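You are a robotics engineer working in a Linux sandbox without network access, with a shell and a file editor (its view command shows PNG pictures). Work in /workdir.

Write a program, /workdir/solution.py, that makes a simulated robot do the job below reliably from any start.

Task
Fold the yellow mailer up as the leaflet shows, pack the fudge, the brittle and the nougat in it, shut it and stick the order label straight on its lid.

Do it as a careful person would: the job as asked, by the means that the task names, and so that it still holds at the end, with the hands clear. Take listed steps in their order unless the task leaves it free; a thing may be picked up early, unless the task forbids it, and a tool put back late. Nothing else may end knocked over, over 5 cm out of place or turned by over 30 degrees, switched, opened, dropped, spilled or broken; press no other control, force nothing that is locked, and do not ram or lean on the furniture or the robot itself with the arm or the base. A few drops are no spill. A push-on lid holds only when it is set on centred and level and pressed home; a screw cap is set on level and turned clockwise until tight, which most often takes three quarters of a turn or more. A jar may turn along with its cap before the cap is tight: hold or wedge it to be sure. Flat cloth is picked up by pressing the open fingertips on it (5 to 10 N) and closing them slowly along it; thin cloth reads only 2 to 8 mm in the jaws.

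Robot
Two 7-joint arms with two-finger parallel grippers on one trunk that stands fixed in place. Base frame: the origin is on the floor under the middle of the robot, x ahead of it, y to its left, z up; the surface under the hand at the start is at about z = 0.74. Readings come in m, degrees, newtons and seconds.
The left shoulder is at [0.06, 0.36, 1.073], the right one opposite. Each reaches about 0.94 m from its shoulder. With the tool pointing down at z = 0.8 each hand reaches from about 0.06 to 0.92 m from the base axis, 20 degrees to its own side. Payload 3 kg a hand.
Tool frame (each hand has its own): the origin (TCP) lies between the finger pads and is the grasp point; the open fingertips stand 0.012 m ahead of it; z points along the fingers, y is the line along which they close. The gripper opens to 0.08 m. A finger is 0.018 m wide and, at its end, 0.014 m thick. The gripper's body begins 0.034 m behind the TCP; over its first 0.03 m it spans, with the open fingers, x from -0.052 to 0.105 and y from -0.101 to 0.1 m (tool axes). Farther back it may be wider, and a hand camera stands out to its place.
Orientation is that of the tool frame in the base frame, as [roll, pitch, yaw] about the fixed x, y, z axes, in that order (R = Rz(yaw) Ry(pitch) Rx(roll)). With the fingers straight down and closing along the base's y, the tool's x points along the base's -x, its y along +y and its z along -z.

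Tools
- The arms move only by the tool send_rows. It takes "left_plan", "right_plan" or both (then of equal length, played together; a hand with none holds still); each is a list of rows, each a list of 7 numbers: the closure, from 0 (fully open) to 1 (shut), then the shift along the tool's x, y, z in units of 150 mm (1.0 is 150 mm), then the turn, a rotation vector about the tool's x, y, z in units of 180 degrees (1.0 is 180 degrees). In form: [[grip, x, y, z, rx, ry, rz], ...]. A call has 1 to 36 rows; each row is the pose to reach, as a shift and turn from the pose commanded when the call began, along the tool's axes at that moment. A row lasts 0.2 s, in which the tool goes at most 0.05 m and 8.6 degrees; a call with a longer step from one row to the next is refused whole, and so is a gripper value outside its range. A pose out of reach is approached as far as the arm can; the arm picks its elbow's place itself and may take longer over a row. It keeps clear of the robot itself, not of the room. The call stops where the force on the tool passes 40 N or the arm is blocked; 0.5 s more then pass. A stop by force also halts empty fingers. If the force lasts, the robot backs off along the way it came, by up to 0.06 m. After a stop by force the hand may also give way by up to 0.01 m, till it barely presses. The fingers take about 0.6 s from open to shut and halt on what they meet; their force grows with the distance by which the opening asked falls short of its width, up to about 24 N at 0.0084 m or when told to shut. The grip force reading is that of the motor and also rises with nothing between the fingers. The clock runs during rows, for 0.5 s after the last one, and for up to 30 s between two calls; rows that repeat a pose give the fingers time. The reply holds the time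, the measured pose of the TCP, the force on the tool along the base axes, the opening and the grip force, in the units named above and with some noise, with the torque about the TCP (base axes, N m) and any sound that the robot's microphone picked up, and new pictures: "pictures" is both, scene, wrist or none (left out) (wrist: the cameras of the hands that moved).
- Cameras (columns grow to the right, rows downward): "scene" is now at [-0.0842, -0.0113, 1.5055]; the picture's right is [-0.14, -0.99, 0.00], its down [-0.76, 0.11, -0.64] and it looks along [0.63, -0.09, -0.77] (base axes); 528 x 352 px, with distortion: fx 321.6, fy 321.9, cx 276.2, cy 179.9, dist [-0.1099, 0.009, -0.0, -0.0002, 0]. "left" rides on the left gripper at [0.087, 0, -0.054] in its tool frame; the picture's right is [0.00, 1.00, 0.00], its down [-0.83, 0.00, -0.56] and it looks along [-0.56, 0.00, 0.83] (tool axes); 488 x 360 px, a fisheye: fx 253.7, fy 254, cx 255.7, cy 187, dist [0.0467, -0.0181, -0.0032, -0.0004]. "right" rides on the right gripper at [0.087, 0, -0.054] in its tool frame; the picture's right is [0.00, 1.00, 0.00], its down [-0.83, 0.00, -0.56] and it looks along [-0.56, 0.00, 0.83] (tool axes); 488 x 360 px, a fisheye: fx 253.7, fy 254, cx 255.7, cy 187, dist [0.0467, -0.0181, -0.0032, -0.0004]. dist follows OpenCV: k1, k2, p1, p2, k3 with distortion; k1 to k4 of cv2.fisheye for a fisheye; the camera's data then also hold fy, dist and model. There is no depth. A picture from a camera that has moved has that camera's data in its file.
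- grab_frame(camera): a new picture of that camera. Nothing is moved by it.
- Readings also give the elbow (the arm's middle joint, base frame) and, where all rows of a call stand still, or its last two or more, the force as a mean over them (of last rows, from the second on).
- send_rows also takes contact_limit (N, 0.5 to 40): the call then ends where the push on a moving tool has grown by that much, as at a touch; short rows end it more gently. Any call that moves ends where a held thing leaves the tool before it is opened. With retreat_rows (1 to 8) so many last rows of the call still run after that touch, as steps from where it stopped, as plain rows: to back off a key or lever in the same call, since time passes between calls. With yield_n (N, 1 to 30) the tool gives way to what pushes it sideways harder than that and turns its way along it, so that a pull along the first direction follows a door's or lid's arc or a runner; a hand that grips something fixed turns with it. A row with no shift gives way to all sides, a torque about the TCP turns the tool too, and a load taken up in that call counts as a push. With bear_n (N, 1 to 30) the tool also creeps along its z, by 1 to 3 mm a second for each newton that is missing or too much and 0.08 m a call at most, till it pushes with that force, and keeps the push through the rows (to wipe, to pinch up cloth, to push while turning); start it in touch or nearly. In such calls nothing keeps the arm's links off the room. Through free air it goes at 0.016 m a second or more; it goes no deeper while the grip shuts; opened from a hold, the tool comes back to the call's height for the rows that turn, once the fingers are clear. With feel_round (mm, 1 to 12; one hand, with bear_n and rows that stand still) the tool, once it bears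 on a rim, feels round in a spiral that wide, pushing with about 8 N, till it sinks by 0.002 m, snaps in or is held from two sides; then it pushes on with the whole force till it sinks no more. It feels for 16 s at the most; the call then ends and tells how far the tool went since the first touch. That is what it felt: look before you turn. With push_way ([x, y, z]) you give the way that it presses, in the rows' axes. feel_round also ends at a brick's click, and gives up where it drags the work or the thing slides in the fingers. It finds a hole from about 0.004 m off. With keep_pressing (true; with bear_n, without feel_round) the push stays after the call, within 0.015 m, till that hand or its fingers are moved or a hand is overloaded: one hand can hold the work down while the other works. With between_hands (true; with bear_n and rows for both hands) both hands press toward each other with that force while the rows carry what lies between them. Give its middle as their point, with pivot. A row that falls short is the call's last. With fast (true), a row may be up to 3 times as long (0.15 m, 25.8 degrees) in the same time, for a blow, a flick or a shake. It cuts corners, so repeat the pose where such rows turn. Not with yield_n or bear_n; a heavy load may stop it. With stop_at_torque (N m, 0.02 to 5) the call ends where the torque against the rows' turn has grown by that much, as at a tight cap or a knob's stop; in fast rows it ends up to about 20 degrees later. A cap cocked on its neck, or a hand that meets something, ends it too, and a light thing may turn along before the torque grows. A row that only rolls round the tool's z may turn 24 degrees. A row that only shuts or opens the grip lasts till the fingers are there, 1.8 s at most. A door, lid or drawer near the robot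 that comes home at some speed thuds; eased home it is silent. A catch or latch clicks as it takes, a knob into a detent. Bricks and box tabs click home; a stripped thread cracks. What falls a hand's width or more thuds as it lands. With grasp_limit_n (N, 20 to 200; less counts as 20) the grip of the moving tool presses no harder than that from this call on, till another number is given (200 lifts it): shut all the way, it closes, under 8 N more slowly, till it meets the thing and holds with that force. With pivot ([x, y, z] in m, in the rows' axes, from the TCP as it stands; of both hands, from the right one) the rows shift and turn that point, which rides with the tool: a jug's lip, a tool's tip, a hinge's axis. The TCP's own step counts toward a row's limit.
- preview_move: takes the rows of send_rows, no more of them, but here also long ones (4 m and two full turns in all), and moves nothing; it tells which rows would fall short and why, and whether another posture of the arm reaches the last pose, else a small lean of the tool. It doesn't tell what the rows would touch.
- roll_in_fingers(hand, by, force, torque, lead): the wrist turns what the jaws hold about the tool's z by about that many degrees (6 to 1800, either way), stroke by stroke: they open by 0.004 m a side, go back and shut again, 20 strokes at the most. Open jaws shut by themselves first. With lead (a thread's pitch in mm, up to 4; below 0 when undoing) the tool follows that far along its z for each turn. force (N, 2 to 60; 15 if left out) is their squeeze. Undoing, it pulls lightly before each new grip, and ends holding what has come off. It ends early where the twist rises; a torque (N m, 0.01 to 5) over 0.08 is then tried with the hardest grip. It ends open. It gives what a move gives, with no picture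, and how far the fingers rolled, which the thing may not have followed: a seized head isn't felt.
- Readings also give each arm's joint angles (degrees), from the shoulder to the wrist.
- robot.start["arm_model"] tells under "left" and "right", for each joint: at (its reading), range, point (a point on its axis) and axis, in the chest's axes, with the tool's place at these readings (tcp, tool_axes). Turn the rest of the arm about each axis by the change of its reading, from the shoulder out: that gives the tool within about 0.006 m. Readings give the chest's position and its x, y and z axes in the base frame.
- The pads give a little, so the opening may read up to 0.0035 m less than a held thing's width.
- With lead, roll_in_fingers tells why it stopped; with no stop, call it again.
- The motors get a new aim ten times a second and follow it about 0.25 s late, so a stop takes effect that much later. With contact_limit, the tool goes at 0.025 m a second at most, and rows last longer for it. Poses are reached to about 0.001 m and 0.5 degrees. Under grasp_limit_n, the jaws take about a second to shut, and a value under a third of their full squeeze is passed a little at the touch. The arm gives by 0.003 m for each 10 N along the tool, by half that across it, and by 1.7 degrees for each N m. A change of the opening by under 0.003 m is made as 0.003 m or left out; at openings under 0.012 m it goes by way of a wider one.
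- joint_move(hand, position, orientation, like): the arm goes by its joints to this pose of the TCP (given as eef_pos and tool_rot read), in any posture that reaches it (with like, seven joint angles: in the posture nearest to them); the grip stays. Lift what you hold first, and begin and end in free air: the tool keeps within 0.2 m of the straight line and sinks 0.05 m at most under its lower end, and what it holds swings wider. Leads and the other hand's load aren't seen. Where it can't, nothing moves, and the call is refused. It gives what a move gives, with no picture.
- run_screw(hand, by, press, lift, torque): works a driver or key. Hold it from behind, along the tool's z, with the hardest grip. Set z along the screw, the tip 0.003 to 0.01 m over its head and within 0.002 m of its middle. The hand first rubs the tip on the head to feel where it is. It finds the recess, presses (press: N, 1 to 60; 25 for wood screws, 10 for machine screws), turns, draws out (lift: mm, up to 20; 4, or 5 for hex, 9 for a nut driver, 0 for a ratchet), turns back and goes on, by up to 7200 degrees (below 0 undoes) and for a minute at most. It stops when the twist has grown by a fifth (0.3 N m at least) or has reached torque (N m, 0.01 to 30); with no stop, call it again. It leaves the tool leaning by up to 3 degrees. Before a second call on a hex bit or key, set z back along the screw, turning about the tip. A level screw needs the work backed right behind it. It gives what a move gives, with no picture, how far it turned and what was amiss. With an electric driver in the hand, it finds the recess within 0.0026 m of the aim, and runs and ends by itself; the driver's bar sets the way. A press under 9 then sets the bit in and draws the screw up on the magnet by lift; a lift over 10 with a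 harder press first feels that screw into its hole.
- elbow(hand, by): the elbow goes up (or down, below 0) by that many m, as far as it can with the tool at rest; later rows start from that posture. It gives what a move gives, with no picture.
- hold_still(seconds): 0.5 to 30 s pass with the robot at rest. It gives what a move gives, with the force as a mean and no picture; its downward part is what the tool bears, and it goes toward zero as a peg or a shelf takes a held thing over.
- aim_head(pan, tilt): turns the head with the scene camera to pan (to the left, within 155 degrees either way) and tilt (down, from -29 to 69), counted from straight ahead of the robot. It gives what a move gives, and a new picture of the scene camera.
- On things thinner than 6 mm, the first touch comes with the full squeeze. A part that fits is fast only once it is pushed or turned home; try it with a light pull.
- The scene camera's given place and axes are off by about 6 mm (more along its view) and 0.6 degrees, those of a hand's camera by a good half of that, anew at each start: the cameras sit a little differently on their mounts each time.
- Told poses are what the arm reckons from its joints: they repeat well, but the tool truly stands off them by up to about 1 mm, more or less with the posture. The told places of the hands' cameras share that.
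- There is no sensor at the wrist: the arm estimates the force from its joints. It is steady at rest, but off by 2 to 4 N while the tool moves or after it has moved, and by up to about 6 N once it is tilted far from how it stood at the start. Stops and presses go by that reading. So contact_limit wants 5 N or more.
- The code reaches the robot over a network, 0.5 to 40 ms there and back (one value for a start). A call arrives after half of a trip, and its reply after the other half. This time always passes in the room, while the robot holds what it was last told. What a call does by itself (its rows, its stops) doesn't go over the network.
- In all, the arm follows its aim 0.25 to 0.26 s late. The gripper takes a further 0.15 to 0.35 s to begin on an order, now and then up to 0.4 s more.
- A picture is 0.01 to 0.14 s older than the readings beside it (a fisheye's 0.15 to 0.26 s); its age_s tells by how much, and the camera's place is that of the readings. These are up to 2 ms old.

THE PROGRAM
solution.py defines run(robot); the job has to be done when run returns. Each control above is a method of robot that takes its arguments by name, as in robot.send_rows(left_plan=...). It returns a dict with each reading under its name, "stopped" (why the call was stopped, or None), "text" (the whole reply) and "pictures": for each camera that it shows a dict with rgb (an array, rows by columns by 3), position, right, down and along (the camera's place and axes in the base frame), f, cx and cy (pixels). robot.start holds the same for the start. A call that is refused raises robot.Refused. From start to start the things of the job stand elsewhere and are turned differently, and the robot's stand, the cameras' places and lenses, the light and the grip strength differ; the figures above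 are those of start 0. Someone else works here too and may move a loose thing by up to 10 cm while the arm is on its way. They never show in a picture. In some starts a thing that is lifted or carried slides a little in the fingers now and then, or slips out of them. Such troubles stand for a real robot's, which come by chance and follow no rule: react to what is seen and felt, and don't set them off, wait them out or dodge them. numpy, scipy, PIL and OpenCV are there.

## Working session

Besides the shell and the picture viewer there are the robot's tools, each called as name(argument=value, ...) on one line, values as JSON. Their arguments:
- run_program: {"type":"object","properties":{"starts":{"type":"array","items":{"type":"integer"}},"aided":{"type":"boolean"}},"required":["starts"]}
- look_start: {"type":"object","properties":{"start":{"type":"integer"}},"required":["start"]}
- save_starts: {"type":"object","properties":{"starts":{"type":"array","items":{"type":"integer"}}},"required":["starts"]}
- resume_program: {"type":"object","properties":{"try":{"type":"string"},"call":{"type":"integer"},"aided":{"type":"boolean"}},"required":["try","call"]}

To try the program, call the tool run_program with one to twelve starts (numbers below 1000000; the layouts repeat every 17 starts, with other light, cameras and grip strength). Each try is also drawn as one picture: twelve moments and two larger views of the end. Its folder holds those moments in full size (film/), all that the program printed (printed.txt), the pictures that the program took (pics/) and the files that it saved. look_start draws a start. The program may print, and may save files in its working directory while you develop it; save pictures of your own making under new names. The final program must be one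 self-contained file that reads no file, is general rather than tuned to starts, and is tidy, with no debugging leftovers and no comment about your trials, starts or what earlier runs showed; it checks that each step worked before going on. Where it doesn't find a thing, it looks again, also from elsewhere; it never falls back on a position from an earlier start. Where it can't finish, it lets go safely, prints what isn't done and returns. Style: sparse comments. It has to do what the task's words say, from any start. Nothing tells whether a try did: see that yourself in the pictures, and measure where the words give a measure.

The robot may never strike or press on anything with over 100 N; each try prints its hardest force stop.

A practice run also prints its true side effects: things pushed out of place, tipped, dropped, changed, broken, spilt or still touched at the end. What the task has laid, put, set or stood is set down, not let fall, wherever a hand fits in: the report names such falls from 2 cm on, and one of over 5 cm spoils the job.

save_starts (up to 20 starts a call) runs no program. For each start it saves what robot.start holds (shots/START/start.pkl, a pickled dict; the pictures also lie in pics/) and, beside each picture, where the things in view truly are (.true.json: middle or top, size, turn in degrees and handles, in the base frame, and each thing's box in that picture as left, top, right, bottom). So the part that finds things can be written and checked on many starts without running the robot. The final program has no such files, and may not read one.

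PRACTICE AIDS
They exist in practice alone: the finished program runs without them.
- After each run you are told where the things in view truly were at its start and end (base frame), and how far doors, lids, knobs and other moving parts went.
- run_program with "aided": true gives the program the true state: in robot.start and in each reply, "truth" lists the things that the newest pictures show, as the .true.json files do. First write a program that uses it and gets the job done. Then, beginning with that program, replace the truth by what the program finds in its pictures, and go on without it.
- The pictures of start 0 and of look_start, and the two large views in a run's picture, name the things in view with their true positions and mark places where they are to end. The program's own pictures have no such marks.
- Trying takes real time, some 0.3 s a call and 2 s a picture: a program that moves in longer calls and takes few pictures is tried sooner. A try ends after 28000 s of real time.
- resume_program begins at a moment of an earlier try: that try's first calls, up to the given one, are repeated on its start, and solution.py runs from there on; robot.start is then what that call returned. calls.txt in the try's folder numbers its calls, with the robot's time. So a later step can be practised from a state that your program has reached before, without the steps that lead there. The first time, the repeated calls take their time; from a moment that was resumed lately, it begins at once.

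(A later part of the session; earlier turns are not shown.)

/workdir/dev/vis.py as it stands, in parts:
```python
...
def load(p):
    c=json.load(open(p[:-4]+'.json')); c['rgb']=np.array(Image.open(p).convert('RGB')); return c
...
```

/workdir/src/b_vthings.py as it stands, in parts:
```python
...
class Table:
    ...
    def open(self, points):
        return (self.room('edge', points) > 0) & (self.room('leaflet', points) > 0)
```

```bash
cd /workdir; P=1 ./lg 11 | tail -40; ./lg 14 '####|BLOCK|STOP|plan|packed|label'
```

```text
/workdir/runs/059_start11
survey 13.3 0.99 [0.6,1.4,-0.3] [-5.6,-1.0,5.0]
#### find the things done, call 16, t=13.3,
plan None 9 [582,-13,14] ('left', 1) 0.0 now 10098.3
sweet#2 fudge [1.1,-0.2,0.0]
gripped 35.2  <596,-115 y56 t0>  L[261,349,20] F[0.4,1.1,1.1] g35.4 R[-117,-29,220] F[0.1,1.0,0.5] g80.1
down 39.6  <596,-115 y56 t0>  L[458,268,20] F[0.1,-0.1,1.2] g35.4 R[-117,-29,220] F[0.6,0.8,0.6] g80.1
sweet#3 nougat [-0.2,-2.2,0.0]
gripped 55.1  <596,-115 y56 t0>  L[304,74,20] F[0.1,0.7,-0.5] g33.3 R[-117,-29,220] F[-0.3,1.4,0.3] g80.1
BLOCKED missed the grip
== unwound 67.1  <596,-115 y56 t0>  l[-26,11,53,112,-10,62,-58] r[23,-7,-8,123,-1,64,-74]
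== unwound 69.6  <596,-115 y56 t0>  l[-26,11,53,112,-10,62,-58] r[17,-2,-15,123,-1,59,-88]
look#4 call 56 t=71.6 share=1.00 [0.6,0.9,-0.3] fw=-1 rfe=0 lfe=-1/-0
plan None 9 [582,-14,14] ('left', 1) 0.0 now 10098.3
sweet#5 nougat [-0.6,-1.3,-6.0]
gripped 90.1  <596,-115 y56 t0>  L[304,74,19] F[0.9,0.0,0.1] g33.6
BLOCKED missed the grip
== unwound 98.6  <596,-115 y56 t0>  l[-25,11,52,112,-10,62,-59] r[17,2,-15,127,1,51,-89]
== unwound 100.8  <596,-115 y56 t0>  l[-25,11,52,112,-10,62,-58] r[16,-2,-14,124,-1,59,-88]
look#6 call 79 t=102.7 share=1.00 [0.5,1.1,-0.3] fw=-1 rfe=-0 lfe=-1/-0
plan None 9 [582,-14,14] ('left', 1) 0.0 now 10098.3
sweet#7 nougat [0.5,-2.0,1.0]
gripped 119.7  <596,-115 y56 t0>  L[307,77,20] F[0.5,-0.2,-0.1] g33.3
BLOCKED missed the grip
== unwound 128.1  <596,-115 y56 t0>  l[-26,11,53,112,-10,62,-58] r[16,2,-14,127,0,52,-89]
== unwound 130.3  <596,-115 y56 t0>  l[-26,11,53,112,-10,62,-58] r[16,-2,-14,123,-1,59,-88]
look#8 call 102 t=132.2 share=1.00 [0.6,1.0,-0.4] fw=-1 rfe=-0 lfe=-1/-0
plan None 9 [582,-14,14] ('left', 1) 0.0 now 10098.1
sweet#9 nougat [0.0,-2.2,0.0]
gripped 148.5  <596,-115 y56 t0>  L[310,78,20] F[0.8,-0.4,0.6] g33.3
BLOCKED missed the grip
== unwound 156.8  <596,-115 y56 t0>  l[-27,11,54,112,-10,61,-58] r[16,1,-14,127,0,52,-88]
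== unwound 159.1  <596,-115 y56 t0>  l[-27,11,54,112,-10,61,-58] r[34,-2,-32,123,-2,59,-87]
look#10 call 125 t=161.0 share=1.00 [0.5,0.9,-0.4] fw=-1 rfe=-0 lfe=-1/-0
Traceback (most recent call last):
<run_path>.Failed: the card does not stay folded
== unwound 163.2  <596,-115 y56 t0>  l[-26,11,53,112,-10,62,-58] r[33,2,-31,127,2,52,-90]
== unwound 164.8  <596,-115 y56 t0>  l[-26,12,53,112,-10,62,-58] r[33,-2,-31,123,-2,59,-87]
/workdir/runs/059_start14
#### find the things done, call 16, t=14.3,
plan None 11 [583,-29,-14] ('left', 1) 0.0 now 10213.6
STOP stopped in row 7 (right hand): the force on the tool passed its limit at 40 N off 15 76.7  <542,-7 y-57 t0>  L[-1.8,-0.6,-0.6] R[-0.6,-2.4,1.8] l[20,36,4,120,20,21,-87] r[17,37,10,120,1
STOP stopped in row 7 (right hand): the force on the tool passed its limit at 40 N off 13 95.6  <562,-24 y-28 t0>  L[0.4,-2.4,-0.1] R[-0.9,-1.1,2.0] l[29,37,-4,118,31,23,-94] r[9,39,16,119,-
STOP stopped in row 6 (right hand): the force on the tool passed its limit at 40 N off 15 97.3  <564,-31 y-19 t0>  L[-1.8,-1.0,-1.3] R[-1.0,-1.5,2.0] l[32,35,-5,123,35,18,-83] r[6,43,19,110,
STOP stopped in row 2 (left hand): the force on the tool passed its limit at 40 N off 8 128.4 fw=16 <569,-30 y-15 t0>  L[-3.2,0.3,1.4] R[-0.4,0.9,-0.1] l[36,39,-2,113,41,28,-108] r[6,26,15,1
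#### fold the front wall done, call 115, t=160.2,
#### fold the back wall done, call 173, t=266.3,
plan ('left', -1) 13 [479,45,-88] None 0.0 now 10308.1
STOP stopped in row 2 (right hand): the force on the tool passed its limit at 40 N off 6 412.5 riw=86 rwt=93 lbe=-22 l=10 <479,48 y-86 t0>  L[-2.0,-3.8,0.0] R[-1.0,-0.4,0.5] l[-57,31,69,143,
STOP stopped in row 5 (left hand): the force on the tool changed by as much as was asked; the commanded pose now lies on the row's line, as far along as the tool got off 1 446.0 rwt=93 riw=8
STOP  off 41 484.2 lbe=74 riw=86 rwt=93 lfe=-29 <479,46 y-86 t0>  L[-3.5,-3.3,-0.8] R[-1.3,-0.8,6.1] l[-31,48,65,143,66,-31,-84] r[83,31,-36,135,62,26,-100] left hand: row 25 (row 25: the ot
BLOCKED out of reach
STOP stopped in row 5 (left hand): the force on the tool passed its limit at 40 N off 7 588.4 riw=86 rwt=93 <479,45 y-86 t0>  L[-2.0,-1.7,-0.2] R[-0.3,0.2,0.7] l[37,23,-9,148,-20,3,53] r[61,
plan ('left', -1) 5 [539,15,-86] None 0.0 now 6.2
#### fold the side walls done, call 420, t=628.8,
packed fudge [43,-7.2,11] -89 0
packed brittle [-41,-6.8,11] -90 0
packed nougat [0.8,-3.0,11] 89 0
#### pack the sweets done, call 483, t=707.9,
STOP  off 27 847.4 tf=62 l=-12 <539,19 y-87 t0>  L[-1.9,-3.7,6.2] l[58,28,-22,141,21,2,21] r[164,-73,-91,73,-64,100,-34] right hand: row 4 (row 4: joint 1 at its end (1 is at the shoulder); 
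BLOCKED out of reach
#### shut the mailer done, call 598, t=911.5,
label#49 share=0.71 [-1.0,-0.7,-0.1] [405,36,28]
label#50 share=0.73 [-0.8,-0.6,-0.0] [405,36,28]
label#52 share=0.87 [-1.2,-0.1,0.0] [404,36,28]
at label 946.2 rwt=93 riw=86 <534,19 y-89 t0>  R[1.0,-1.0,-0.2]
label#57 share=0.24 [30,14,-64] [31,10,14]
label#58 share=0.16 [26,21,-65] [28,15,27]
label#60 share=0.00 [16,39,-90] [702,9.3,-176]
label#61 share=0.00 [17,40,-90] [702,9.3,-176]
label#63 share=0.00 [16,36,-90] [702,13,-176]
label#64 share=0.00 [17,40,-90] [702,13,-176]
<run_path>.Failed: the label was not seen on the lid
```

```bash
cd /workdir; cat src/b_vthings.py | head -60; python - <<'E'
import json,glob
for s in range(17):
    f=glob.glob(f'shots/{s}/pics/*scene.true.json') or glob.glob(f'shots/{s}/*scene*.true.json')
    if not f: print(s,'none'); continue
    d=json.load(open(f[0])); d=d['things'] if isinstance(d,dict) and 'things' in d else d
    print(s,[(t['name'],t.get('size')) for t in d if t['name'] in('fudge','brittle','nougat')])
E
grep -h gripped runs/05[79]*/log.txt | sed -E 's/.*(L\[[^]]*\] F\[[^]]*\] g[0-9.]+).*/\1/' | awk '{print $3}' | tr '\n' ' '; grep -n -i "broken\|nougat" runs/059_start11/printed.txt | head; ls runs/059_start11
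```

```text
SWEETS = {'fudge': (350, 21, 74), 'brittle': (25, 11, 70), 'nougat': (130, 45, 66)}
LABEL = rim(rectangle(-28, 28, -40, 40), 3)
FEEDER = 75


def spots(frame, u, v):
    return frame.world(np.stack(np.broadcast_arrays(u[:, None], v, 0), -1))


def best_match(layers, masks, allowed, near, u, v, size, angles):
    """Turns and shifts a template over the layers; masks(u, v) gives its regions and their weights for each layer."""
    line = np.arange(-(size // (u[1] - u[0])), size // (u[1] - u[0]) + 1) * (u[1] - u[0])
    grid = np.stack(np.meshgrid(line, line, indexing='ij'), -1)
    best = 0, None
    for yaw in angles:
        kernels = [sum(w * m / m.sum() for w, m in regions) for regions in masks(*(grid @ spin(yaw)[:2, :2]).transpose(2, 0, 1))]
        score = allowed * sum(cv2.filter2D(np.float32(layer), -1, kernel) for layer, kernel in zip(layers, kernels))
        i, j = np.unravel_index(score.argmax(), score.shape)
        if score[i, j] > best[0]:
            best = score[i, j], near.sub(u[i], v[j], yaw)
    return best


def find_sweet(view, name, where, near=ROOM, reach=None):
    """A frame on the middle of the sweet with u along it, or None. `where` tells at which points it may lie."""
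    u, v = (np.arange(-reach, reach, 1.5),) * 2 if reach else (np.arange(150, 1000, 3.), np.arange(-750, 850, 3.))
    colours = {k: (abs(wrap(view.hue - hue)) < width) * np.clip(5 * view.saturation - 1, 0, 1)
               for k, (hue, width, _) in SWEETS.items()}
    thing = (1 - view.blue) * (1 - view.yellow)
    layers = [view.plan(np.float32(image), near, u, v, 10) for image in (thing, 2 * colours[name] - sum(colours.values()))]
    length = SWEETS[name][2] / 2

    def masks(u, v):
        body, wide = (abs(u) < length + 2) & (abs(v) < 22), (abs(u) < length + 12) & (abs(v) < 32)
        return [(1, body), (-0.9, wide & ~body)], [(1, body & ((abs(u) > length - 8) | (abs(v) > 12))), (-0.7, wide & ~body)]
    coloured = ndimage.uniform_filter(layers[1], int(76 / (u[1] - u[0]))) > 0.03
    score, found = best_match(layers, masks, coloured & where(spots(near, u, v)), near, u, v, 60, range(0, 180, 3 if reach else 10))
    return found if score > 0.75 else None


def paper_images(view):
    paper = np.float32((view.saturation < 0.33) & (view.value > 0.4)) * (1 - view.blue)
    return view.rgb.min(2), paper, 1 - paper


def fit_label(view, frame, h):
    """The label's frame, with v away from its barcode, and the share of its edges that agree."""
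    def face(x):
        placed = Frame((*x[:2], TABLE), x[2])
        return [(placed.world(LABEL[0] + (0, 0, h)), LABEL[1] @ placed.R.T, np.array([0, 0, 1.]))]
    x, _, share = fit([view], face, [*frame.o[:2], frame.yaw], [20, 20, 15], 0, paper_images, (20, 12, 6, 4, 3))
    return Frame((*x[:2], TABLE), x[2]), share


def find_label(view, where):
    """The label's frame on its feeder, or None."""
    x, y = np.arange(150, 1000, 4.), np.arange(-850, 750, 4.)
    dark = np.float32(view.value < 0.55)
0 [('fudge', [0.074, 0.04, 0.017]), ('brittle', [0.07, 0.04, 0.017]), ('nougat', [0.066, 0.04, 0.017])]
1 [('fudge', [0.074, 0.04, 0.017]), ('brittle', [0.07, 0.04, 0.017]), ('nougat', [0.066, 0.04, 0.017])]
2 [('fudge', [0.074, 0.04, 0.017]), ('brittle', [0.07, 0.04, 0.017]), ('nougat', [0.066, 0.04, 0.017])]
3 [('fudge', [0.074, 0.04, 0.017]), ('brittle', [0.07, 0.04, 0.017]), ('nougat', [0.066, 0.04, 0.017])]
4 [('fudge', [0.074, 0.04, 0.017]), ('brittle', [0.07, 0.04, 0.017]), ('nougat', [0.066, 0.04, 0.017])]
5 [('fudge', [0.074, 0.04, 0.017]), ('brittle', [0.07, 0.04, 0.017]), ('nougat', [0.066, 0.04, 0.017])]
6 [('fudge', [0.074, 0.04, 0.017]), ('brittle', [0.07, 0.04, 0.017]), ('nougat', [0.066, 0.04, 0.017])]
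7 [('fudge', [0.074, 0.04, 0.017]), ('brittle', [0.07, 0.04, 0.017]), ('nougat', [0.066, 0.04, 0.017])]
8 [('fudge', [0.074, 0.04, 0.017]), ('brittle', [0.07, 0.04, 0.017]), ('nougat', [0.066, 0.04, 0.017])]
9 [('fudge', [0.074, 0.04, 0.017]), ('brittle', [0.07, 0.04, 0.017]), ('nougat', [0.066, 0.04, 0.017])]
10 [('fudge', [0.074, 0.04, 0.017]), ('brittle', [0.07, 0.04, 0.017]), ('nougat', [0.066, 0.04, 0.017])]
11 [('fudge', [0.074, 0.04, 0.017]), ('brittle', [0.07, 0.04, 0.017]), ('nougat', [0.066, 0.04, 0.017])]
12 [('fudge', [0.074, 0.04, 0.017]), ('brittle', [0.07, 0.04, 0.017]), ('nougat', [0.066, 0.04, 0.017])]
13 [('fudge', [0.074, 0.04, 0.017]), ('brittle', [0.07, 0.04, 0.017]), ('nougat', [0.066, 0.04, 0.017])]
14 [('fudge', [0.074, 0.04, 0.017]), ('brittle', [0.07, 0.04, 0.017]), ('nougat', [0.066, 0.04, 0.017])]
15 [('fudge', [0.074, 0.04, 0.017]), ('brittle', [0.07, 0.04, 0.017]), ('nougat', [0.066, 0.04, 0.017])]
16 [('fudge', [0.074, 0.04, 0.017]), ('brittle', [0.07, 0.04, 0.017]), ('nougat', [0.066, 0.04, 0.017])]
g36.8 g36.1 g35.3 g35.7 g35.7 g35.9 g35.5 g37.1 g37.0 g37.1 g35.4 g33.3 g33.6 g33.3 g33.3 g36.1 g35.3 g35.7 g35.0 g35.7 g35.0 g35.3 g36.1 g35.9 g35.3 calls.txt
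cell0.pkl
film
film.png
log.txt
look001.pkl
look002.pkl
look003.pkl
look004.pkl
look005.pkl
look006.pkl
look007.pkl
look008.pkl
look009.pkl
look010.pkl
pics
printed.txt
solution.py
```

```bash
cd /workdir; ./lg 9 | sed -n '/fold the back wall done/,/^shut/p' | cut -c1-170; ./lg 0 | sed -n '/== first_side/,/^look/p' | head -32 | cut -c1-150
```

```text
#### fold the back wall done, call 124, t=197.4,
look#10 call 128 t=198.9 share=0.96 [0.6,-0.5,0.1]
plan ('left', -1) 13 [522,101,-94] None 0.1 now 10323.5
sweet#11 nougat [-1.2,-0.8,0.0]
gripped 216.4 l=6 rbe=-22 lbe=-22 <628,-4 y-166 t0>  L[-1.2,0.2,0.6]
down 219.9 l=6 rbe=-22 lbe=-22 <628,-4 y-166 t0>  L[-2.0,-0.3,0.7]
sweet#12 brittle [2.4,0.7,1.0]
gripped 233.5 lfe=-25 l=6 rbe=-22 <628,-4 y-166 t0>  L[-3.1,0.3,-0.1]
down 238.1 l=6 rbe=-22 lfe=-25 <628,-4 y-166 t0>  L[-0.4,-0.3,0.3]
sweet#13 fudge [-0.6,-0.8,0.0]
gripped 252.1 rfe=-25 l=6 lfe=-25 rbe=-22 <628,-4 y-166 t0>  L[-2.3,-0.6,0.8]
down 256.9 l=6 rbe=-22 lbe=-22 <628,-4 y-166 t0>  L[-2.1,1.1,1.2]
look#14 call 181 t=267.4 share=0.93 [0.1,0.4,0.1]
== pinch_front('left', -1, 0) 267.4 lfe=-25 l=6 lbe=-22 <628,-4 y-166 t0>  L[-1.7,0.8,1.0] l[-9,46,34,95,-24,54,-132] r[5,-34,-24,155,-16,57,-7]
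dragged 276.9 lfe=-25 lbe=-22 l=6 rfe=-25 <523,102 y-94 t0>  L[-0.5,2.1,0.6]
look#15 call 191 t=284.1 share=0.99 [0.1,-0.4,-0.1]
look#16 call 198 t=290.6 share=1.00 [1.0,0.7,0.1]
== pinch_front('left', -1) 290.6 lfe=-25 l=6 lbe=-22 bw=88 <523,103 y-94 t0>  L[-0.1,1.6,0.6] l[-22,8,46,158,9,14,-79] r[41,-1,-14,130,0,51,-63]
== back_ear(1,) 297.9 lfe=-25 rbe=-22 lbe=-22 <524,102 y-94 t0>  L[-0.8,-0.5,8.4] R[0.3,0.5,1.1] l[-8,23,26,147,-11,11,-67] r[25,25,3,125,68,26,-135]
be135 305.1 rbe=127 lfe=-25 bw=78 l=6 rfe=-25 <526,103 y-94 t0>  L[-0.3,1.9,7.5] R[-0.2,0.4,-0.6]
look#17 call 212 t=315.3 share=0.98 [0.1,-0.1,-0.1] bw=78/78 rbe=71
== front_ear(1,) 318.2 lfe=-25 rfe=-25 lbe=-22 bw=78 <525,102 y-94 t0>  L[0.1,1.0,8.2] R[0.8,-0.6,1.4] l[-8,23,26,147,-11,11,-67] r[58,15,-9,139,6,26,-41]
fe145 323.3 rfe=145 lfe=-25 rbe=71 lbe=-22 <525,103 y-94 t0>  L[-1.4,1.6,7.2] R[1.5,0.2,-0.3]
look#18 call 223 t=333.0 share=0.98 [0.1,-0.3,-0.2] rfe=67/81
== first_side(1, 4) 336.1 lfe=-25 lbe=-22 bw=78 <525,102 y-94 t0>  L[0.1,1.6,7.2] R[0.7,1.7,-0.5] l[-8,23,26,147,-11,11,-67] r[45,16,-18,140,58,26,-111]
rolled 338.1 lfe=-25 low=7 lbe=-21 bw=78 <524,105 y-94 t9>  L[-0.6,3.5,1.6] R[1.5,1.7,-0.3]
under 341.7 lfe=-25 low=6 lbe=-20 rfe=81 <524,105 y-94 t9>  L[-1.2,2.8,1.7] R[0.8,0.6,-0.1]
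lowered 344.3 riw=4 lfe=-25 rwt=5 row=8 rfe=81 rbe=71 <525,103 y-94 t0>  L[-2.4,-0.9,8.8] R[0.2,1.1,-0.3]
s92 350.4 riw=6 lfe=-25 rwt=7 row=86 <525,103 y-94 t0>  L[-1.8,2.1,5.2] R[1.2,0.9,0.8]
open 352.7 lfe=-25 riw=14 rwt=21 <525,103 y-94 t0>  L[-2.3,1.5,7.5] R[2.6,0.6,0.5]
flat 355.4 rwt=63 riw=43 lfe=-25 rbe=97 <525,103 y-94 t0>  L[-1.7,1.7,6.4] R[3.0,0.2,5.4]
astride 356.5 rwt=64 riw=47 lfe=-25 rbe=94 <525,103 y-94 t0>  L[-1.2,0.7,7.5] R[1.3,1.3,3.6]
poked 364.3 rwt=67 riw=45 llw=3 lbe=-19 l=8 <522,104 y-92 t0>  L[-1.7,3.9,0.6] R[-0.0,0.1,1.9]
down 366.6 riw=68 row=88 rwt=79 lbe=-19 <522,104 y-91 t0>  L[-1.5,3.6,0.5] R[0.8,0.7,1.6]
near 368.1 riw=106 llw=3 rwt=70 lbe=-19 <523,105 y-92 t0>  L[-1.3,3.8,0.6] R[0.3,-0.3,2.6]
shut 369.8 riw=112 llw=5 rwt=68 lbe=-19 <524,103 y-93 t0>  L[-1.7,4.3,0.7] R[0.8,-0.9,1.4]
== first_side(1, -0) 361.0 lfe=-30 lbe=-20 bw=77 <543,23 y-90 t0>  L[-2.4,-0.8,6.3] R[0.1,0.4,-1.1] l[-30,43,52,134,-62,28,-19] r[63,25,-49,135,65,43,
rolled 363.0 lfe=-30 low=6 lbe=-18 bw=77 <544,25 y-89 t9>  L[-0.5,0.3,-1.5] R[0.3,0.2,-0.9]
under 366.7 lfe=-30 low=6 lbe=-18 rfe=81 <544,25 y-89 t9>  L[-0.4,0.3,-0.7] R[0.4,-0.5,0.7]
lowered 369.4 riw=4 lfe=-30 rwt=5 row=8 rfe=81 rbe=71 <544,24 y-89 t0>  L[-3.2,-1.1,3.1] R[1.9,-1.2,0.6]
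s92 375.5 riw=6 lfe=-30 rwt=7 row=87 <544,23 y-90 t0>  L[-3.1,0.8,3.4] R[0.8,0.6,1.1]
open 378.4 lfe=-30 riw=14 rwt=23 <544,23 y-90 t0>  L[-4.2,0.0,3.5] R[2.1,0.6,0.5]
flat 381.2 rwt=57 riw=55 lfe=-30 rbe=97 <544,24 y-90 t0>  L[-3.5,0.0,3.3] R[0.3,-0.4,4.4]
astride 382.3 riw=58 rwt=58 row=87 lfe=-30 <544,24 y-90 t0>  L[-3.5,0.1,3.1] R[0.9,0.4,1.8]
poked 391.3 riw=56 rwt=60 llw=5 row=87 lbe=-17 <541,24 y-88 t0>  L[-2.9,0.2,-1.4] R[-0.1,0.1,1.9]
down 393.6 riw=70 row=88 rwt=78 lbe=-17 <540,25 y-87 t0>  L[-2.6,-0.2,-1.4] R[0.4,-0.7,1.5]
near 395.2 riw=106 rwt=70 lbe=-17 <540,26 y-87 t0>  L[-2.4,-0.1,-1.3] R[1.5,-1.6,1.0]
shut 396.9 riw=112 llw=6 rwt=68 lbe=-17 <542,25 y-88 t0>  L[-2.1,-0.1,-0.6] R[1.9,-2.9,2.7]
pressed 398.9 riw=112 llw=6 rwt=68 lbe=-17 <543,25 y-89 t0>  L[-2.1,-0.1,-1.2] R[3.0,-8.3,28]
opened 400.4 riw=102 llw=6 rwt=70 lbe=-17 <543,25 y-88 t0>  L[-2.7,-0.3,-0.8] R[-1.4,-4.1,23]
home 401.6 riw=100 llw=6 rwt=72 lbe=-17 <543,25 y-88 t0>  L[-2.6,-0.0,-1.1] R[-0.7,-6.4,34]
shut 404.9 riw=112 llw=5 rwt=68 lbe=-17 <543,24 y-88 t0>  L[-2.0,0.1,-1.1] R[1.1,-1.5,1.7]
pressed 406.9 riw=112 llw=6 rwt=68 lbe=-17 <543,25 y-88 t0>  L[-2.1,0.2,-1.4] R[2.5,-7.3,25]
opened 408.4 riw=102 llw=6 rwt=71 lbe=-17 <543,25 y-88 t0>  L[-2.3,0.2,-0.7] R[1.5,-5.8,22]
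home 409.6 riw=100 llw=6 rwt=72 lbe=-17 <543,25 y-88 t0>  L[-1.9,0.2,-0.9] R[3.4,-8.0,32]
shut 412.5 riw=112 llw=4 rwt=68 lbe=-17 <541,25 y-87 t0>  L[-2.2,0.3,-0.8] R[2.4,-1.7,0.4]
pressed 414.4 riw=112 llw=4 rwt=68 lbe=-17 <541,25 y-88 t0>  L[-2.1,0.3,-1.1] R[6.8,-7.4,26]
opened 416.0 riw=102 llw=4 rwt=70 lbe=-17 <541,25 y-88 t0>  L[-2.4,0.2,-1.1] R[2.9,-5.2,22]
home 417.1 riw=100 llw=4 rwt=72 lbe=-17 <541,25 y-88 t0>  L[-2.1,0.3,-1.3] R[4.4,-7.9,33]
look#21 call 282 t=426.8 share=0.99 [0.1,0.8,-0.4] fw=90 bw=92 l=-1/1 tf=2/1 rfe=82/89 rbe=78/90 rlw=-1/-1 row=88/88 rwt=94/64 riw=92/66 lfe=-32 lbe=-
== first_side(1, -0) 438.0 lfe=-30 rwt=40 lbe=-17 riw=66 row=50 <542,17 y-86 t0>  L[-2.2,-1.1,7.6] R[-1.0,0.8,-0.5] l[-20,36,43,135,-52,21,-20] r[134,
rolled 440.1 lfe=-30 low=7 rwt=40 lbe=-17 row=50 riw=66 <542,19 y-86 t9>  L[-0.8,0.5,-1.8] R[-0.4,0.7,-0.2]
under 443.7 lfe=-30 low=6 row=50 rwt=40 lbe=-17 rbe=85 <542,19 y-86 t9>  L[-1.2,0.4,-1.5] R[1.4,0.2,-1.1]
lowered 446.4 lfe=-30 rwt=40 row=50 riw=66 lbe=-17 rbe=84 bw=87 <542,17 y-86 t0>  L[-3.6,-1.5,7.6] R[0.9,0.7,-0.5]
s92 452.5 lfe=-30 riw=66 rwt=40 row=50 rbe=84 lbe=-17 <542,17 y-86 t0>  L[-2.9,-0.8,7.0] R[1.3,-0.5,1.1]
open 454.9 lfe=-30 riw=66 rwt=40 row=50 rbe=84 lbe=-17 <542,17 y-86 t0>  L[-3.7,-1.3,7.7] R[1.2,0.7,1.7]
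flat 457.6 riw=64 lfe=-30 rwt=58 row=47 rbe=84 bw=87 <542,17 y-86 t0>  L[-3.5,-0.8,6.8] R[3.9,-3.2,17]
astride 458.8 riw=55 lfe=-30 rwt=65 row=51 rbe=101 bw=87 <542,18 y-86 t0>  L[-3.5,-1.1,7.2] R[12,-2.7,23]
```

```bash
cd /workdir; P=1 W=200 ./lg 14 | sed -n '/== first_side/,/^look/p' | head -20 | cut -c1-200; echo; P=1 W=200 ./lg 9 | grep -E '^(astride|poked|down|near|shut|pressed|opened|home) 3[567]' | head -8; sed -n 28,42p runs/059_start11/calls.txt | cut -c1-200
```

```text
== first_side(1, 6) 375.3 lfe=-29 lbe=-24 bw=80 <481,47 y-87 t0>  L[-75,-58,42] F[-1.9,0.3,4.8] g3.0 R[247,-7.9,100] F[-0.3,-0.4,-0.2] g0.0 l[-4,23,28,150,-27,7,-38] r[39,12,-19,145,54,28,-121]
rolled 377.4 lfe=-29 low=6 lbe=-23 bw=80 <480,49 y-88 t9>  L[-79,-59,48] F[0.0,-2.4,0.1] g3.0 R[250,-2.6,100] F[0.1,-0.8,-0.4] g0.0
under 381.1 lfe=-29 low=6 lbe=-23 bw=80 rfe=83 <481,49 y-88 t9>  L[-79,-59,48] F[-1.0,-1.7,0.1] g3.0 R[228,-3.9,17] F[-0.5,-0.7,0.5] g0.0
lowered 383.8 riw=4 lfe=-29 rwt=5 row=9 rfe=83 rbe=71 lbe=-22 <481,47 y-87 t0>  L[-75,-58,42] F[-2.3,-4.5,5.4] g3.0 R[226,-7.9,17] F[-0.1,-0.6,-0.1] g0.0
s92 389.9 riw=6 lfe=-29 rwt=7 row=87 <481,47 y-88 t0>  L[-74,-59,42] F[-1.3,-2.2,6.5] g2.7 R[111,-21,117] F[0.7,1.5,-0.5] g0.0
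open 392.3 lfe=-29 riw=14 rwt=22 <482,48 y-87 t0>  L[-75,-58,42] F[-2.2,-1.3,5.4] g3.0 R[112,-24,117] F[2.2,0.1,0.0] g55.5
flat 395.0 rwt=66 riw=41 lfe=-29 rbe=97 bw=79 <482,48 y-87 t0>  L[-75,-58,42] F[-1.7,-0.5,4.5] g3.0 R[86,-25,68] F[0.7,-0.2,4.0] g55.9
astride 396.2 rwt=68 riw=45 lfe=-29 row=87 bw=79 <482,48 y-87 t0>  L[-75,-58,42] F[-1.4,-0.6,4.7] g3.0 R[82,-25,66] F[1.4,-0.8,2.3] g43.7
poked 403.9 llw=3 rwt=70 riw=44 row=87 lbe=-22 l=10 <480,49 y-86 t0>  L[-126,57,140] F[-2.6,-2.6,-0.4] g0.0 R[82,-25,65] F[1.1,-0.5,0.7] g44.1
down 406.3 riw=54 lbe=-22 l=9 <479,48 y-85 t0>  L[-126,60,140] F[-3.0,-2.9,0.0] g0.0 R[81,-25,34] F[0.3,0.6,-0.4] g41.4
near 407.9 rwt=78 lbe=-22 l=9 <479,46 y-85 t0>  L[-127,60,140] F[-2.7,-2.9,0.5] g0.0 R[91,-25,36] F[0.1,-0.2,2.3] g20.1
shut 409.6 riw=110 llw=5 rwt=70 lbe=-22 l=10 <480,48 y-86 t0>  L[-126,57,139] F[-2.2,-2.6,0.3] g0.0 R[95,-26,36] F[-0.5,-0.8,2.0] g9.5
pressed 411.6 riw=106 llw=5 rwt=75 lbe=-22 l=11 <480,49 y-86 t0>  L[-125,57,140] F[-2.5,-2.3,-0.1] g0.0 R[96,-25,35] F[5.9,-7.3,29] g9.5
STOP stopped in row 2 (right hand): the force on the tool passed its limit at 40 N off 6 412.5 riw=86 rwt=93 lbe=-22 l=10 <479,48 y-86 t0>  L[-126,58,139] F[-2.0,-3.8,0.0] g0.0 R[94,-24,30] F[-1.0,-0.
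opened 413.8 riw=86 rwt=93 lbe=-22 l=10 <479,48 y-86 t0>  L[-127,58,140] F[-2.6,-4.1,0.0] g0.0 R[94,-24,30] F[-2.5,-2.1,15] g20.5
home 415.0 riw=86 llw=2 rwt=93 lbe=-22 l=10 <479,48 y-86 t0>  L[-126,58,140] F[-2.5,-3.9,0.0] g0.0 R[94,-24,30] F[-1.2,-5.1,25] g20.5
look#21 call 275 t=423.9 share=0.97 [0.5,0.2,-0.4] fw=89 bw=92 l=7/9 tf=3/1 rfe=83/90 rbe=80 rlw=-1/-1 row=89/90 rwt=93/93 riw=93/86 lfe=-30 lbe=-24/-22 llw=-7/2 low=0 lwt=0/1 liw=-0/1

astride 356.5 rwt=64 riw=47 lfe=-25 rbe=94 <525,103 y-94 t0>  L[-75,-60,43] F[-1.2,0.7,7.5] g2.9 R[81,-24,66] F[1.3,1.3,3.6] g43.7
poked 364.3 rwt=67 riw=45 llw=3 lbe=-19 l=8 <522,104 y-92 t0>  L[-124,61,140] F[-1.7,3.9,0.6] g0.0 R[82,-24,65] F[-0.0,0.1,1.9] g43.7
down 366.6 riw=68 row=88 rwt=79 lbe=-19 <522,104 y-91 t0>  L[-122,63,140] F[-1.5,3.6,0.5] g0.0 R[81,-25,34] F[0.8,0.7,1.6] g41.4
near 368.1 riw=106 llw=3 rwt=70 lbe=-19 <523,105 y-92 t0>  L[-122,60,140] F[-1.3,3.8,0.6] g0.0 R[93,-24,35] F[0.3,-0.3,2.6] g14.9
shut 369.8 riw=112 llw=5 rwt=68 lbe=-19 <524,103 y-93 t0>  L[-125,57,140] F[-1.7,4.3,0.7] g0.0 R[95,-24,35] F[0.8,-0.9,1.4] g9.5
pressed 371.7 riw=111 llw=5 rwt=69 lbe=-19 <525,104 y-93 t0>  L[-124,56,140] F[-1.2,4.8,-0.6] g0.0 R[95,-25,35] F[10,-4.9,27] g9.5
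opened 374.6 riw=94 rwt=76 lbe=-19 <521,102 y-91 t1>  L[-124,64,140] F[-1.5,3.6,0.4] g0.0 R[92,-25,31] F[-1.5,-1.6,19] g19.9
home 375.7 riw=94 rwt=77 lbe=-19 <521,102 y-91 t0>  L[-124,64,140] F[-1.5,3.5,0.4] g0.0 R[91,-25,31] F[-0.4,-3.0,28] g19.9
28 32.9 s send_rows
29 35.2 s send_rows
30 36.1 s send_rows
31 38.1 s send_rows
32 39.6 s send_rows
33 41.8 s send_rows
34 42.8 s hold_still
35 42.8 s grab_frame
36 42.9 s grab_frame
37 44.6 s send_rows
38 47.1 s send_rows
39 48.5 s send_rows
40 49.5 s hold_still
41 49.6 s grab_frame
42 51.4 s send_rows
```

```bash
cd /workdir; cat dev/f4.py | sed -n '/def /,$p' | grep -n -A32 "def latch" | head -70; for d in runs/057*; do echo $d; grep -E '^(down|near|shut|pressed|opened|home) ' $d/log.txt | grep -E 'riw|liw' | head -7 | sed -E 's/ g[0-9.]+//g' | cut -c1-170; done
```

```text
runs/057_start0
runs/057_start1
down 433.9 riw=48 rwt=98 lbe=-28 l=3 <506,-40 y-51 t0>  L[-122,69,142] F[-1.3,1.9,-2.1] R[81,-25,33] F[3.1,-0.5,-1.3]
near 435.9 riw=97 llw=3 rwt=73 lbe=-28 l=4 <507,-41 y-52 t0>  L[-124,66,142] F[-1.6,2.2,-2.1] R[92,-25,35] F[5.2,-2.1,2.5]
shut 439.1 riw=102 llw=4 rwt=71 lbe=-28 l=4 <507,-40 y-52 t0>  L[-124,66,142] F[-1.1,2.3,-1.7] R[93,-25,32] F[1.6,-8.6,26]
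pressed 440.1 riw=103 llw=4 rwt=71 lbe=-28 l=4 <507,-40 y-52 t0>  L[-124,65,142] F[-1.6,2.2,-1.4] R[93,-25,32] F[1.8,-10,30]
opened 441.6 riw=104 llw=4 rwt=71 lbe=-28 l=4 <507,-40 y-52 t0>  L[-124,66,142] F[-1.4,1.8,-2.0] R[93,-25,32] F[-0.1,-4.1,23]
home 442.6 riw=103 llw=4 rwt=72 lbe=-28 l=4 <507,-40 y-52 t0>  L[-124,65,142] F[-1.3,2.0,-2.3] R[93,-25,32] F[0.4,-6.6,33]
runs/057_start11
runs/057_start14
runs/057_start3
runs/057_start9
down 379.1 riw=68 row=88 rwt=79 lbe=-20 <525,-47 y-50 t0>  L[-124,60,141] F[0.7,2.7,-0.4] R[81,-26,34] F[0.9,0.3,3.5]
near 381.0 riw=104 rwt=70 lbe=-20 <525,-48 y-50 t0>  L[-125,61,141] F[0.9,2.9,0.0] R[92,-25,34] F[0.8,-1.5,4.0]
shut 384.3 riw=107 rwt=70 lbe=-20 <525,-48 y-50 t0>  L[-125,60,141] F[0.6,2.9,-0.1] R[94,-25,32] F[-2.0,-5.2,20]
pressed 385.2 riw=108 llw=2 rwt=70 lbe=-20 <525,-48 y-50 t1>  L[-125,60,141] F[0.6,2.8,-0.5] R[94,-25,32] F[-1.7,-7.9,26]
opened 386.7 riw=109 llw=3 rwt=70 lbe=-20 <525,-48 y-50 t1>  L[-125,60,141] F[0.9,3.1,-0.2] R[94,-24,32] F[-2.1,-3.1,20]
home 387.6 riw=108 rwt=70 lbe=-20 <525,-48 y-50 t1>  L[-125,60,141] F[0.7,3.2,-0.4] R[94,-24,32] F[-1.8,-4.9,29]
```

```bash
cd /workdir; grep -l "click" runs/*/log.txt | tr '\n' ' '; echo; for d in 051_start9 059_start14; do echo $d; grep -B4 -A1 "click" runs/$d/log.txt | sed -E 's/<[^>]*>//; s/ l\[.*\]//' | cut -c1-230 | head -24; done; grep -n "click" runs/059_start14/printed.txt | head
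```

```text
runs/040_start9/log.txt runs/041_start9/log.txt runs/047_start9/log.txt runs/048_start9/log.txt runs/059_start14/log.txt 
051_start9
059_start14
down 406.3 riw=54 lbe=-22 l=9   L[-126,60,140] F[-3.0,-2.9,0.0] g0.0 R[81,-25,34] F[0.3,0.6,-0.4] g41.4
near 407.9 rwt=78 lbe=-22 l=9   L[-127,60,140] F[-2.7,-2.9,0.5] g0.0 R[91,-25,36] F[0.1,-0.2,2.3] g20.1
shut 409.6 riw=110 llw=5 rwt=70 lbe=-22 l=10   L[-126,57,139] F[-2.2,-2.6,0.3] g0.0 R[95,-26,36] F[-0.5,-0.8,2.0] g9.5
pressed 411.6 riw=106 llw=5 rwt=75 lbe=-22 l=11   L[-125,57,140] F[-2.5,-2.3,-0.1] g0.0 R[96,-25,35] F[5.9,-7.3,29] g9.5
STOP stopped in row 2 (right hand): the force on the tool passed its limit at 40 N (the readings are from after the stop); the commanded pose is now the measured one off 6 412.5 riw=86 rwt=93 lbe=-22 l=10   L[-126,58,139] F[-2.0,-
opened 413.8 riw=86 rwt=93 lbe=-22 l=10   L[-127,58,140] F[-2.6,-4.1,0.0] g0.0 R[94,-24,30] F[-2.5,-2.1,15] g20.5
--
astride 579.2 lwt=98 liw=10 riw=86 rwt=93   L[-82,-25,65] F[-0.2,-1.8,1.9] g44.1 R[74,-59,43] F[0.8,-0.8,4.8] g2.7
down 581.0 liw=48 lwt=98 riw=86 rwt=93   L[-81,-25,35] F[-1.0,-2.8,0.7] g41.4 R[74,-59,43] F[-0.4,-0.7,3.9] g2.7
near 583.2 liw=100 lwt=72 riw=86 rwt=93   L[-91,-25,36] F[-3.8,-1.9,7.1] g16.7 R[74,-59,42] F[-1.4,0.2,3.5] g2.7
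shut 585.0 liw=108 lwt=72 riw=86 rwt=93   L[-94,-26,35] F[-0.9,-2.9,3.7] g9.5 R[74,-59,42] F[-1.4,-0.5,4.3] g2.7
pressed 586.9 liw=100 lwt=81 riw=86 rwt=93   L[-94,-25,34] F[-6.4,-7.9,29] g9.5 R[75,-59,42] F[-1.3,0.3,6.5] g3.0 heard: click, click
STOP stopped in row 5 (left hand): the force on the tool passed its limit at 40 N (the readings are from after the stop); the commanded pose is now the measured one off 7 588.4 riw=86 rwt=93   L[-94,-26,30] F[-2.0,-1.7,-0.2] g20.5
```

```bash
cd /workdir; sed -n 1,110p src/b_vision.py
```

```text
def rectangle(u0, u1, v0, v1):
    return [(u0, v0), (u1, v0), (u1, v1), (u0, v1)]


def dieline():
    """Each panel of the flat mailer: the panel it hangs on, a point and the axis of its crease, its outline."""
    ear = np.array([(95, 61), (145, 61), (149, 65), (149, 99), (124, 114), (95, 115.5)])
    wing = np.array([(87, 120), (100, 123), (112, 132), (125, 150), (135, 168), (135, 207), (87, 224)])
    corner = np.array([(81, 232.7), (81, 266), (79, 274), (73, 282), (62, 285.5)])
    notch = [(10 * cos(t), 10 * sin(t) - 117.3) for t in range(180, -1, -45)]
    panels = {'floor': (None, (0, 0), (1, 0), rectangle(-98.3, 98.3, -58.9, 58.9)),
              'front': ('floor', (0, -58.9), (-1, 0), [(-95, -58.9), (-95, -117.3), *notch, (95, -117.3), (95, -58.9)]),
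              'back': ('floor', (0, 58.9), (1, 0), rectangle(-95, 95, 58.9, 118.4)),
              'lid': ('back', (0, 118.4), (1, 0), rectangle(-87, 87, 118.4, 232.7)),
              'flap': ('lid', (0, 232.7), (1, 0), [*corner, *corner[::-1] * (-1, 1)])}
    for side in (1, -1):
        for name, parent, u, shape in (
                ('front ear', 'front', 94.9, ear * (1, -1)), ('back ear', 'back', 94.9, ear), ('wing', 'lid', 87, wing),
                ('outer', 'floor', 98.3, rectangle(98.3, 157.4, -60, 60)),
                ('top', ('outer', side), 157.4, rectangle(157.4, 164.1, -56, 56)),
                ('inner', ('top', side), 164.1, [(164.1, -56), (222, -53), (222, 53), (164.1, 56)])):
            panels[name, side] = parent, (side * u, 0), (0, -side), np.array(shape) * (side, 1)
    return panels


def rim(shape, step=6):
    """Points along an outline, and the outward normal at each."""
    a = np.c_[shape, np.zeros(len(shape))]
    b = np.roll(a, -1, 0)
    sense = np.sign(np.cross(a, b)[:, 2].sum())
    points, normals = [], []
    for p, q in zip(a, b):
        n = int(np.ceil(np.linalg.norm(q - p) / step))
        points += list(p + np.arange(n)[:, None] / n * (q - p))
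        normals += [sense * np.cross(q - p, (0, 0, 1)) / np.linalg.norm(q - p)] * n
    return np.array(points), np.array(normals)


PANELS = dieline()
RIMS = {name: rim(panel[3]) for name, panel in PANELS.items()}
CARD = 2.8


class Mailer:
    """Where the mailer's floor lies and how far each crease is folded."""

    def __init__(self, frame, folds=None):
        self.frame, self.folds = frame, {**dict.fromkeys(list(PANELS)[1:], 0.), **(folds or {})}

    def but(self, frame=None, folds=None):
        return Mailer(frame or self.frame, {**self.folds, **(folds or {})})

    def faces(self):
        """Per panel its outline, the outward normals and the normal of its face, in the room."""
        placed, faces = {None: (self.frame.R, self.frame.world((0, 0, CARD / 2)))}, []
        for name, (parent, point, axis, _) in PANELS.items():
            R, origin = placed[parent]
            fold, point = turn(self.folds.get(name, 0) * np.array([*axis, 0])), np.array([*point, 0])
            R, origin = placed[name] = R @ fold, origin + R @ (point - fold @ point)
            faces.append((RIMS[name][0] @ R.T + origin, RIMS[name][1] @ R.T, R[:, 2]))
        return faces


def sample(image, pixels, outside=0):
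    x, y = (np.float32(pixels[..., i]).reshape(len(pixels), -1) for i in (0, 1))
    values = cv2.remap(image, x, y, cv2.INTER_LINEAR, borderValue=outside)
    return values.reshape(pixels.shape[:-1] + image.shape[2:])


def coolness(rgb):
    return (rgb[..., 2] - rgb[..., 0]) / (rgb.sum(2) + 30)


class View:
    """A picture, balanced on the table's blue. `mount` is its camera's shift, turn and edge bias against what is told."""

    def __init__(self, picture, mount):
        self.picture, self.mount = picture, mount
        self.place = 1000 * np.array(picture['position'])
        self.axes = np.array([picture[k] for k in ('right', 'down', 'along')]).T
        rgb = np.float32(picture['rgb'])
        cool = coolness(cv2.blur(rgb, (5, 5)))
        table = cool >= 0.7 * np.percentile(np.r_[cool[cool > 0.03], 0.1], 70)
        self.rgb = rgb * np.float32((100, 126, 160) / np.median(rgb[table], 0)) if table.mean() > 0.03 else rgb
        soft = cv2.GaussianBlur(self.rgb, (0, 0), 0.6)
        self.hue, self.saturation, self.value = cv2.cvtColor(soft / 160, cv2.COLOR_RGB2HSV).transpose(2, 0, 1)
        self.blue = np.float32((coolness(soft) > 0.075) & (abs(self.hue - 215) < 30))
        self.yellow = np.float32((abs(self.hue - 48) < 12) & (self.saturation > 0.5) & (self.value > 0.15))
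        self.yellowness = self.rgb[..., :2].min(2) - self.rgb[..., 2]

    def project(self, points):
        d = ((points - self.place) @ self.axes - self.mount[:3]) @ turn(self.mount[3:6])
        c, k = self.picture, self.picture['dist']
        radius = np.hypot(d[..., 0], d[..., 1]) + 1e-9
        t = np.minimum(np.arctan2(radius, d[..., 2]), 1.3 if c['model'] == 'fisheye' else 1.0)
        if c['model'] == 'fisheye':
            xy = d[..., :2] * (t * np.polyval([*k[3::-1], 1], t * t) / radius)[..., None]
        else:
            xy = d[..., :2] * (np.tan(t) / radius)[..., None]
            r2 = (xy * xy).sum(-1, keepdims=True)
            skew = np.array([k[3], k[2]])
            xy = xy * (np.polyval([k[4], k[1], k[0], 1], r2) + 2 * xy @ skew[:, None]) + r2 * skew
        return xy * (c['f'], c['fy']) + (c['cx'], c['cy'])

    def plan(self, image, frame, u, v, h):
        """The image as a map of the level plane at height h, with rows along u and columns along v."""
        return sample(image, self.project(frame.world(np.stack(np.broadcast_arrays(u[:, None], v, h), -1))))
```

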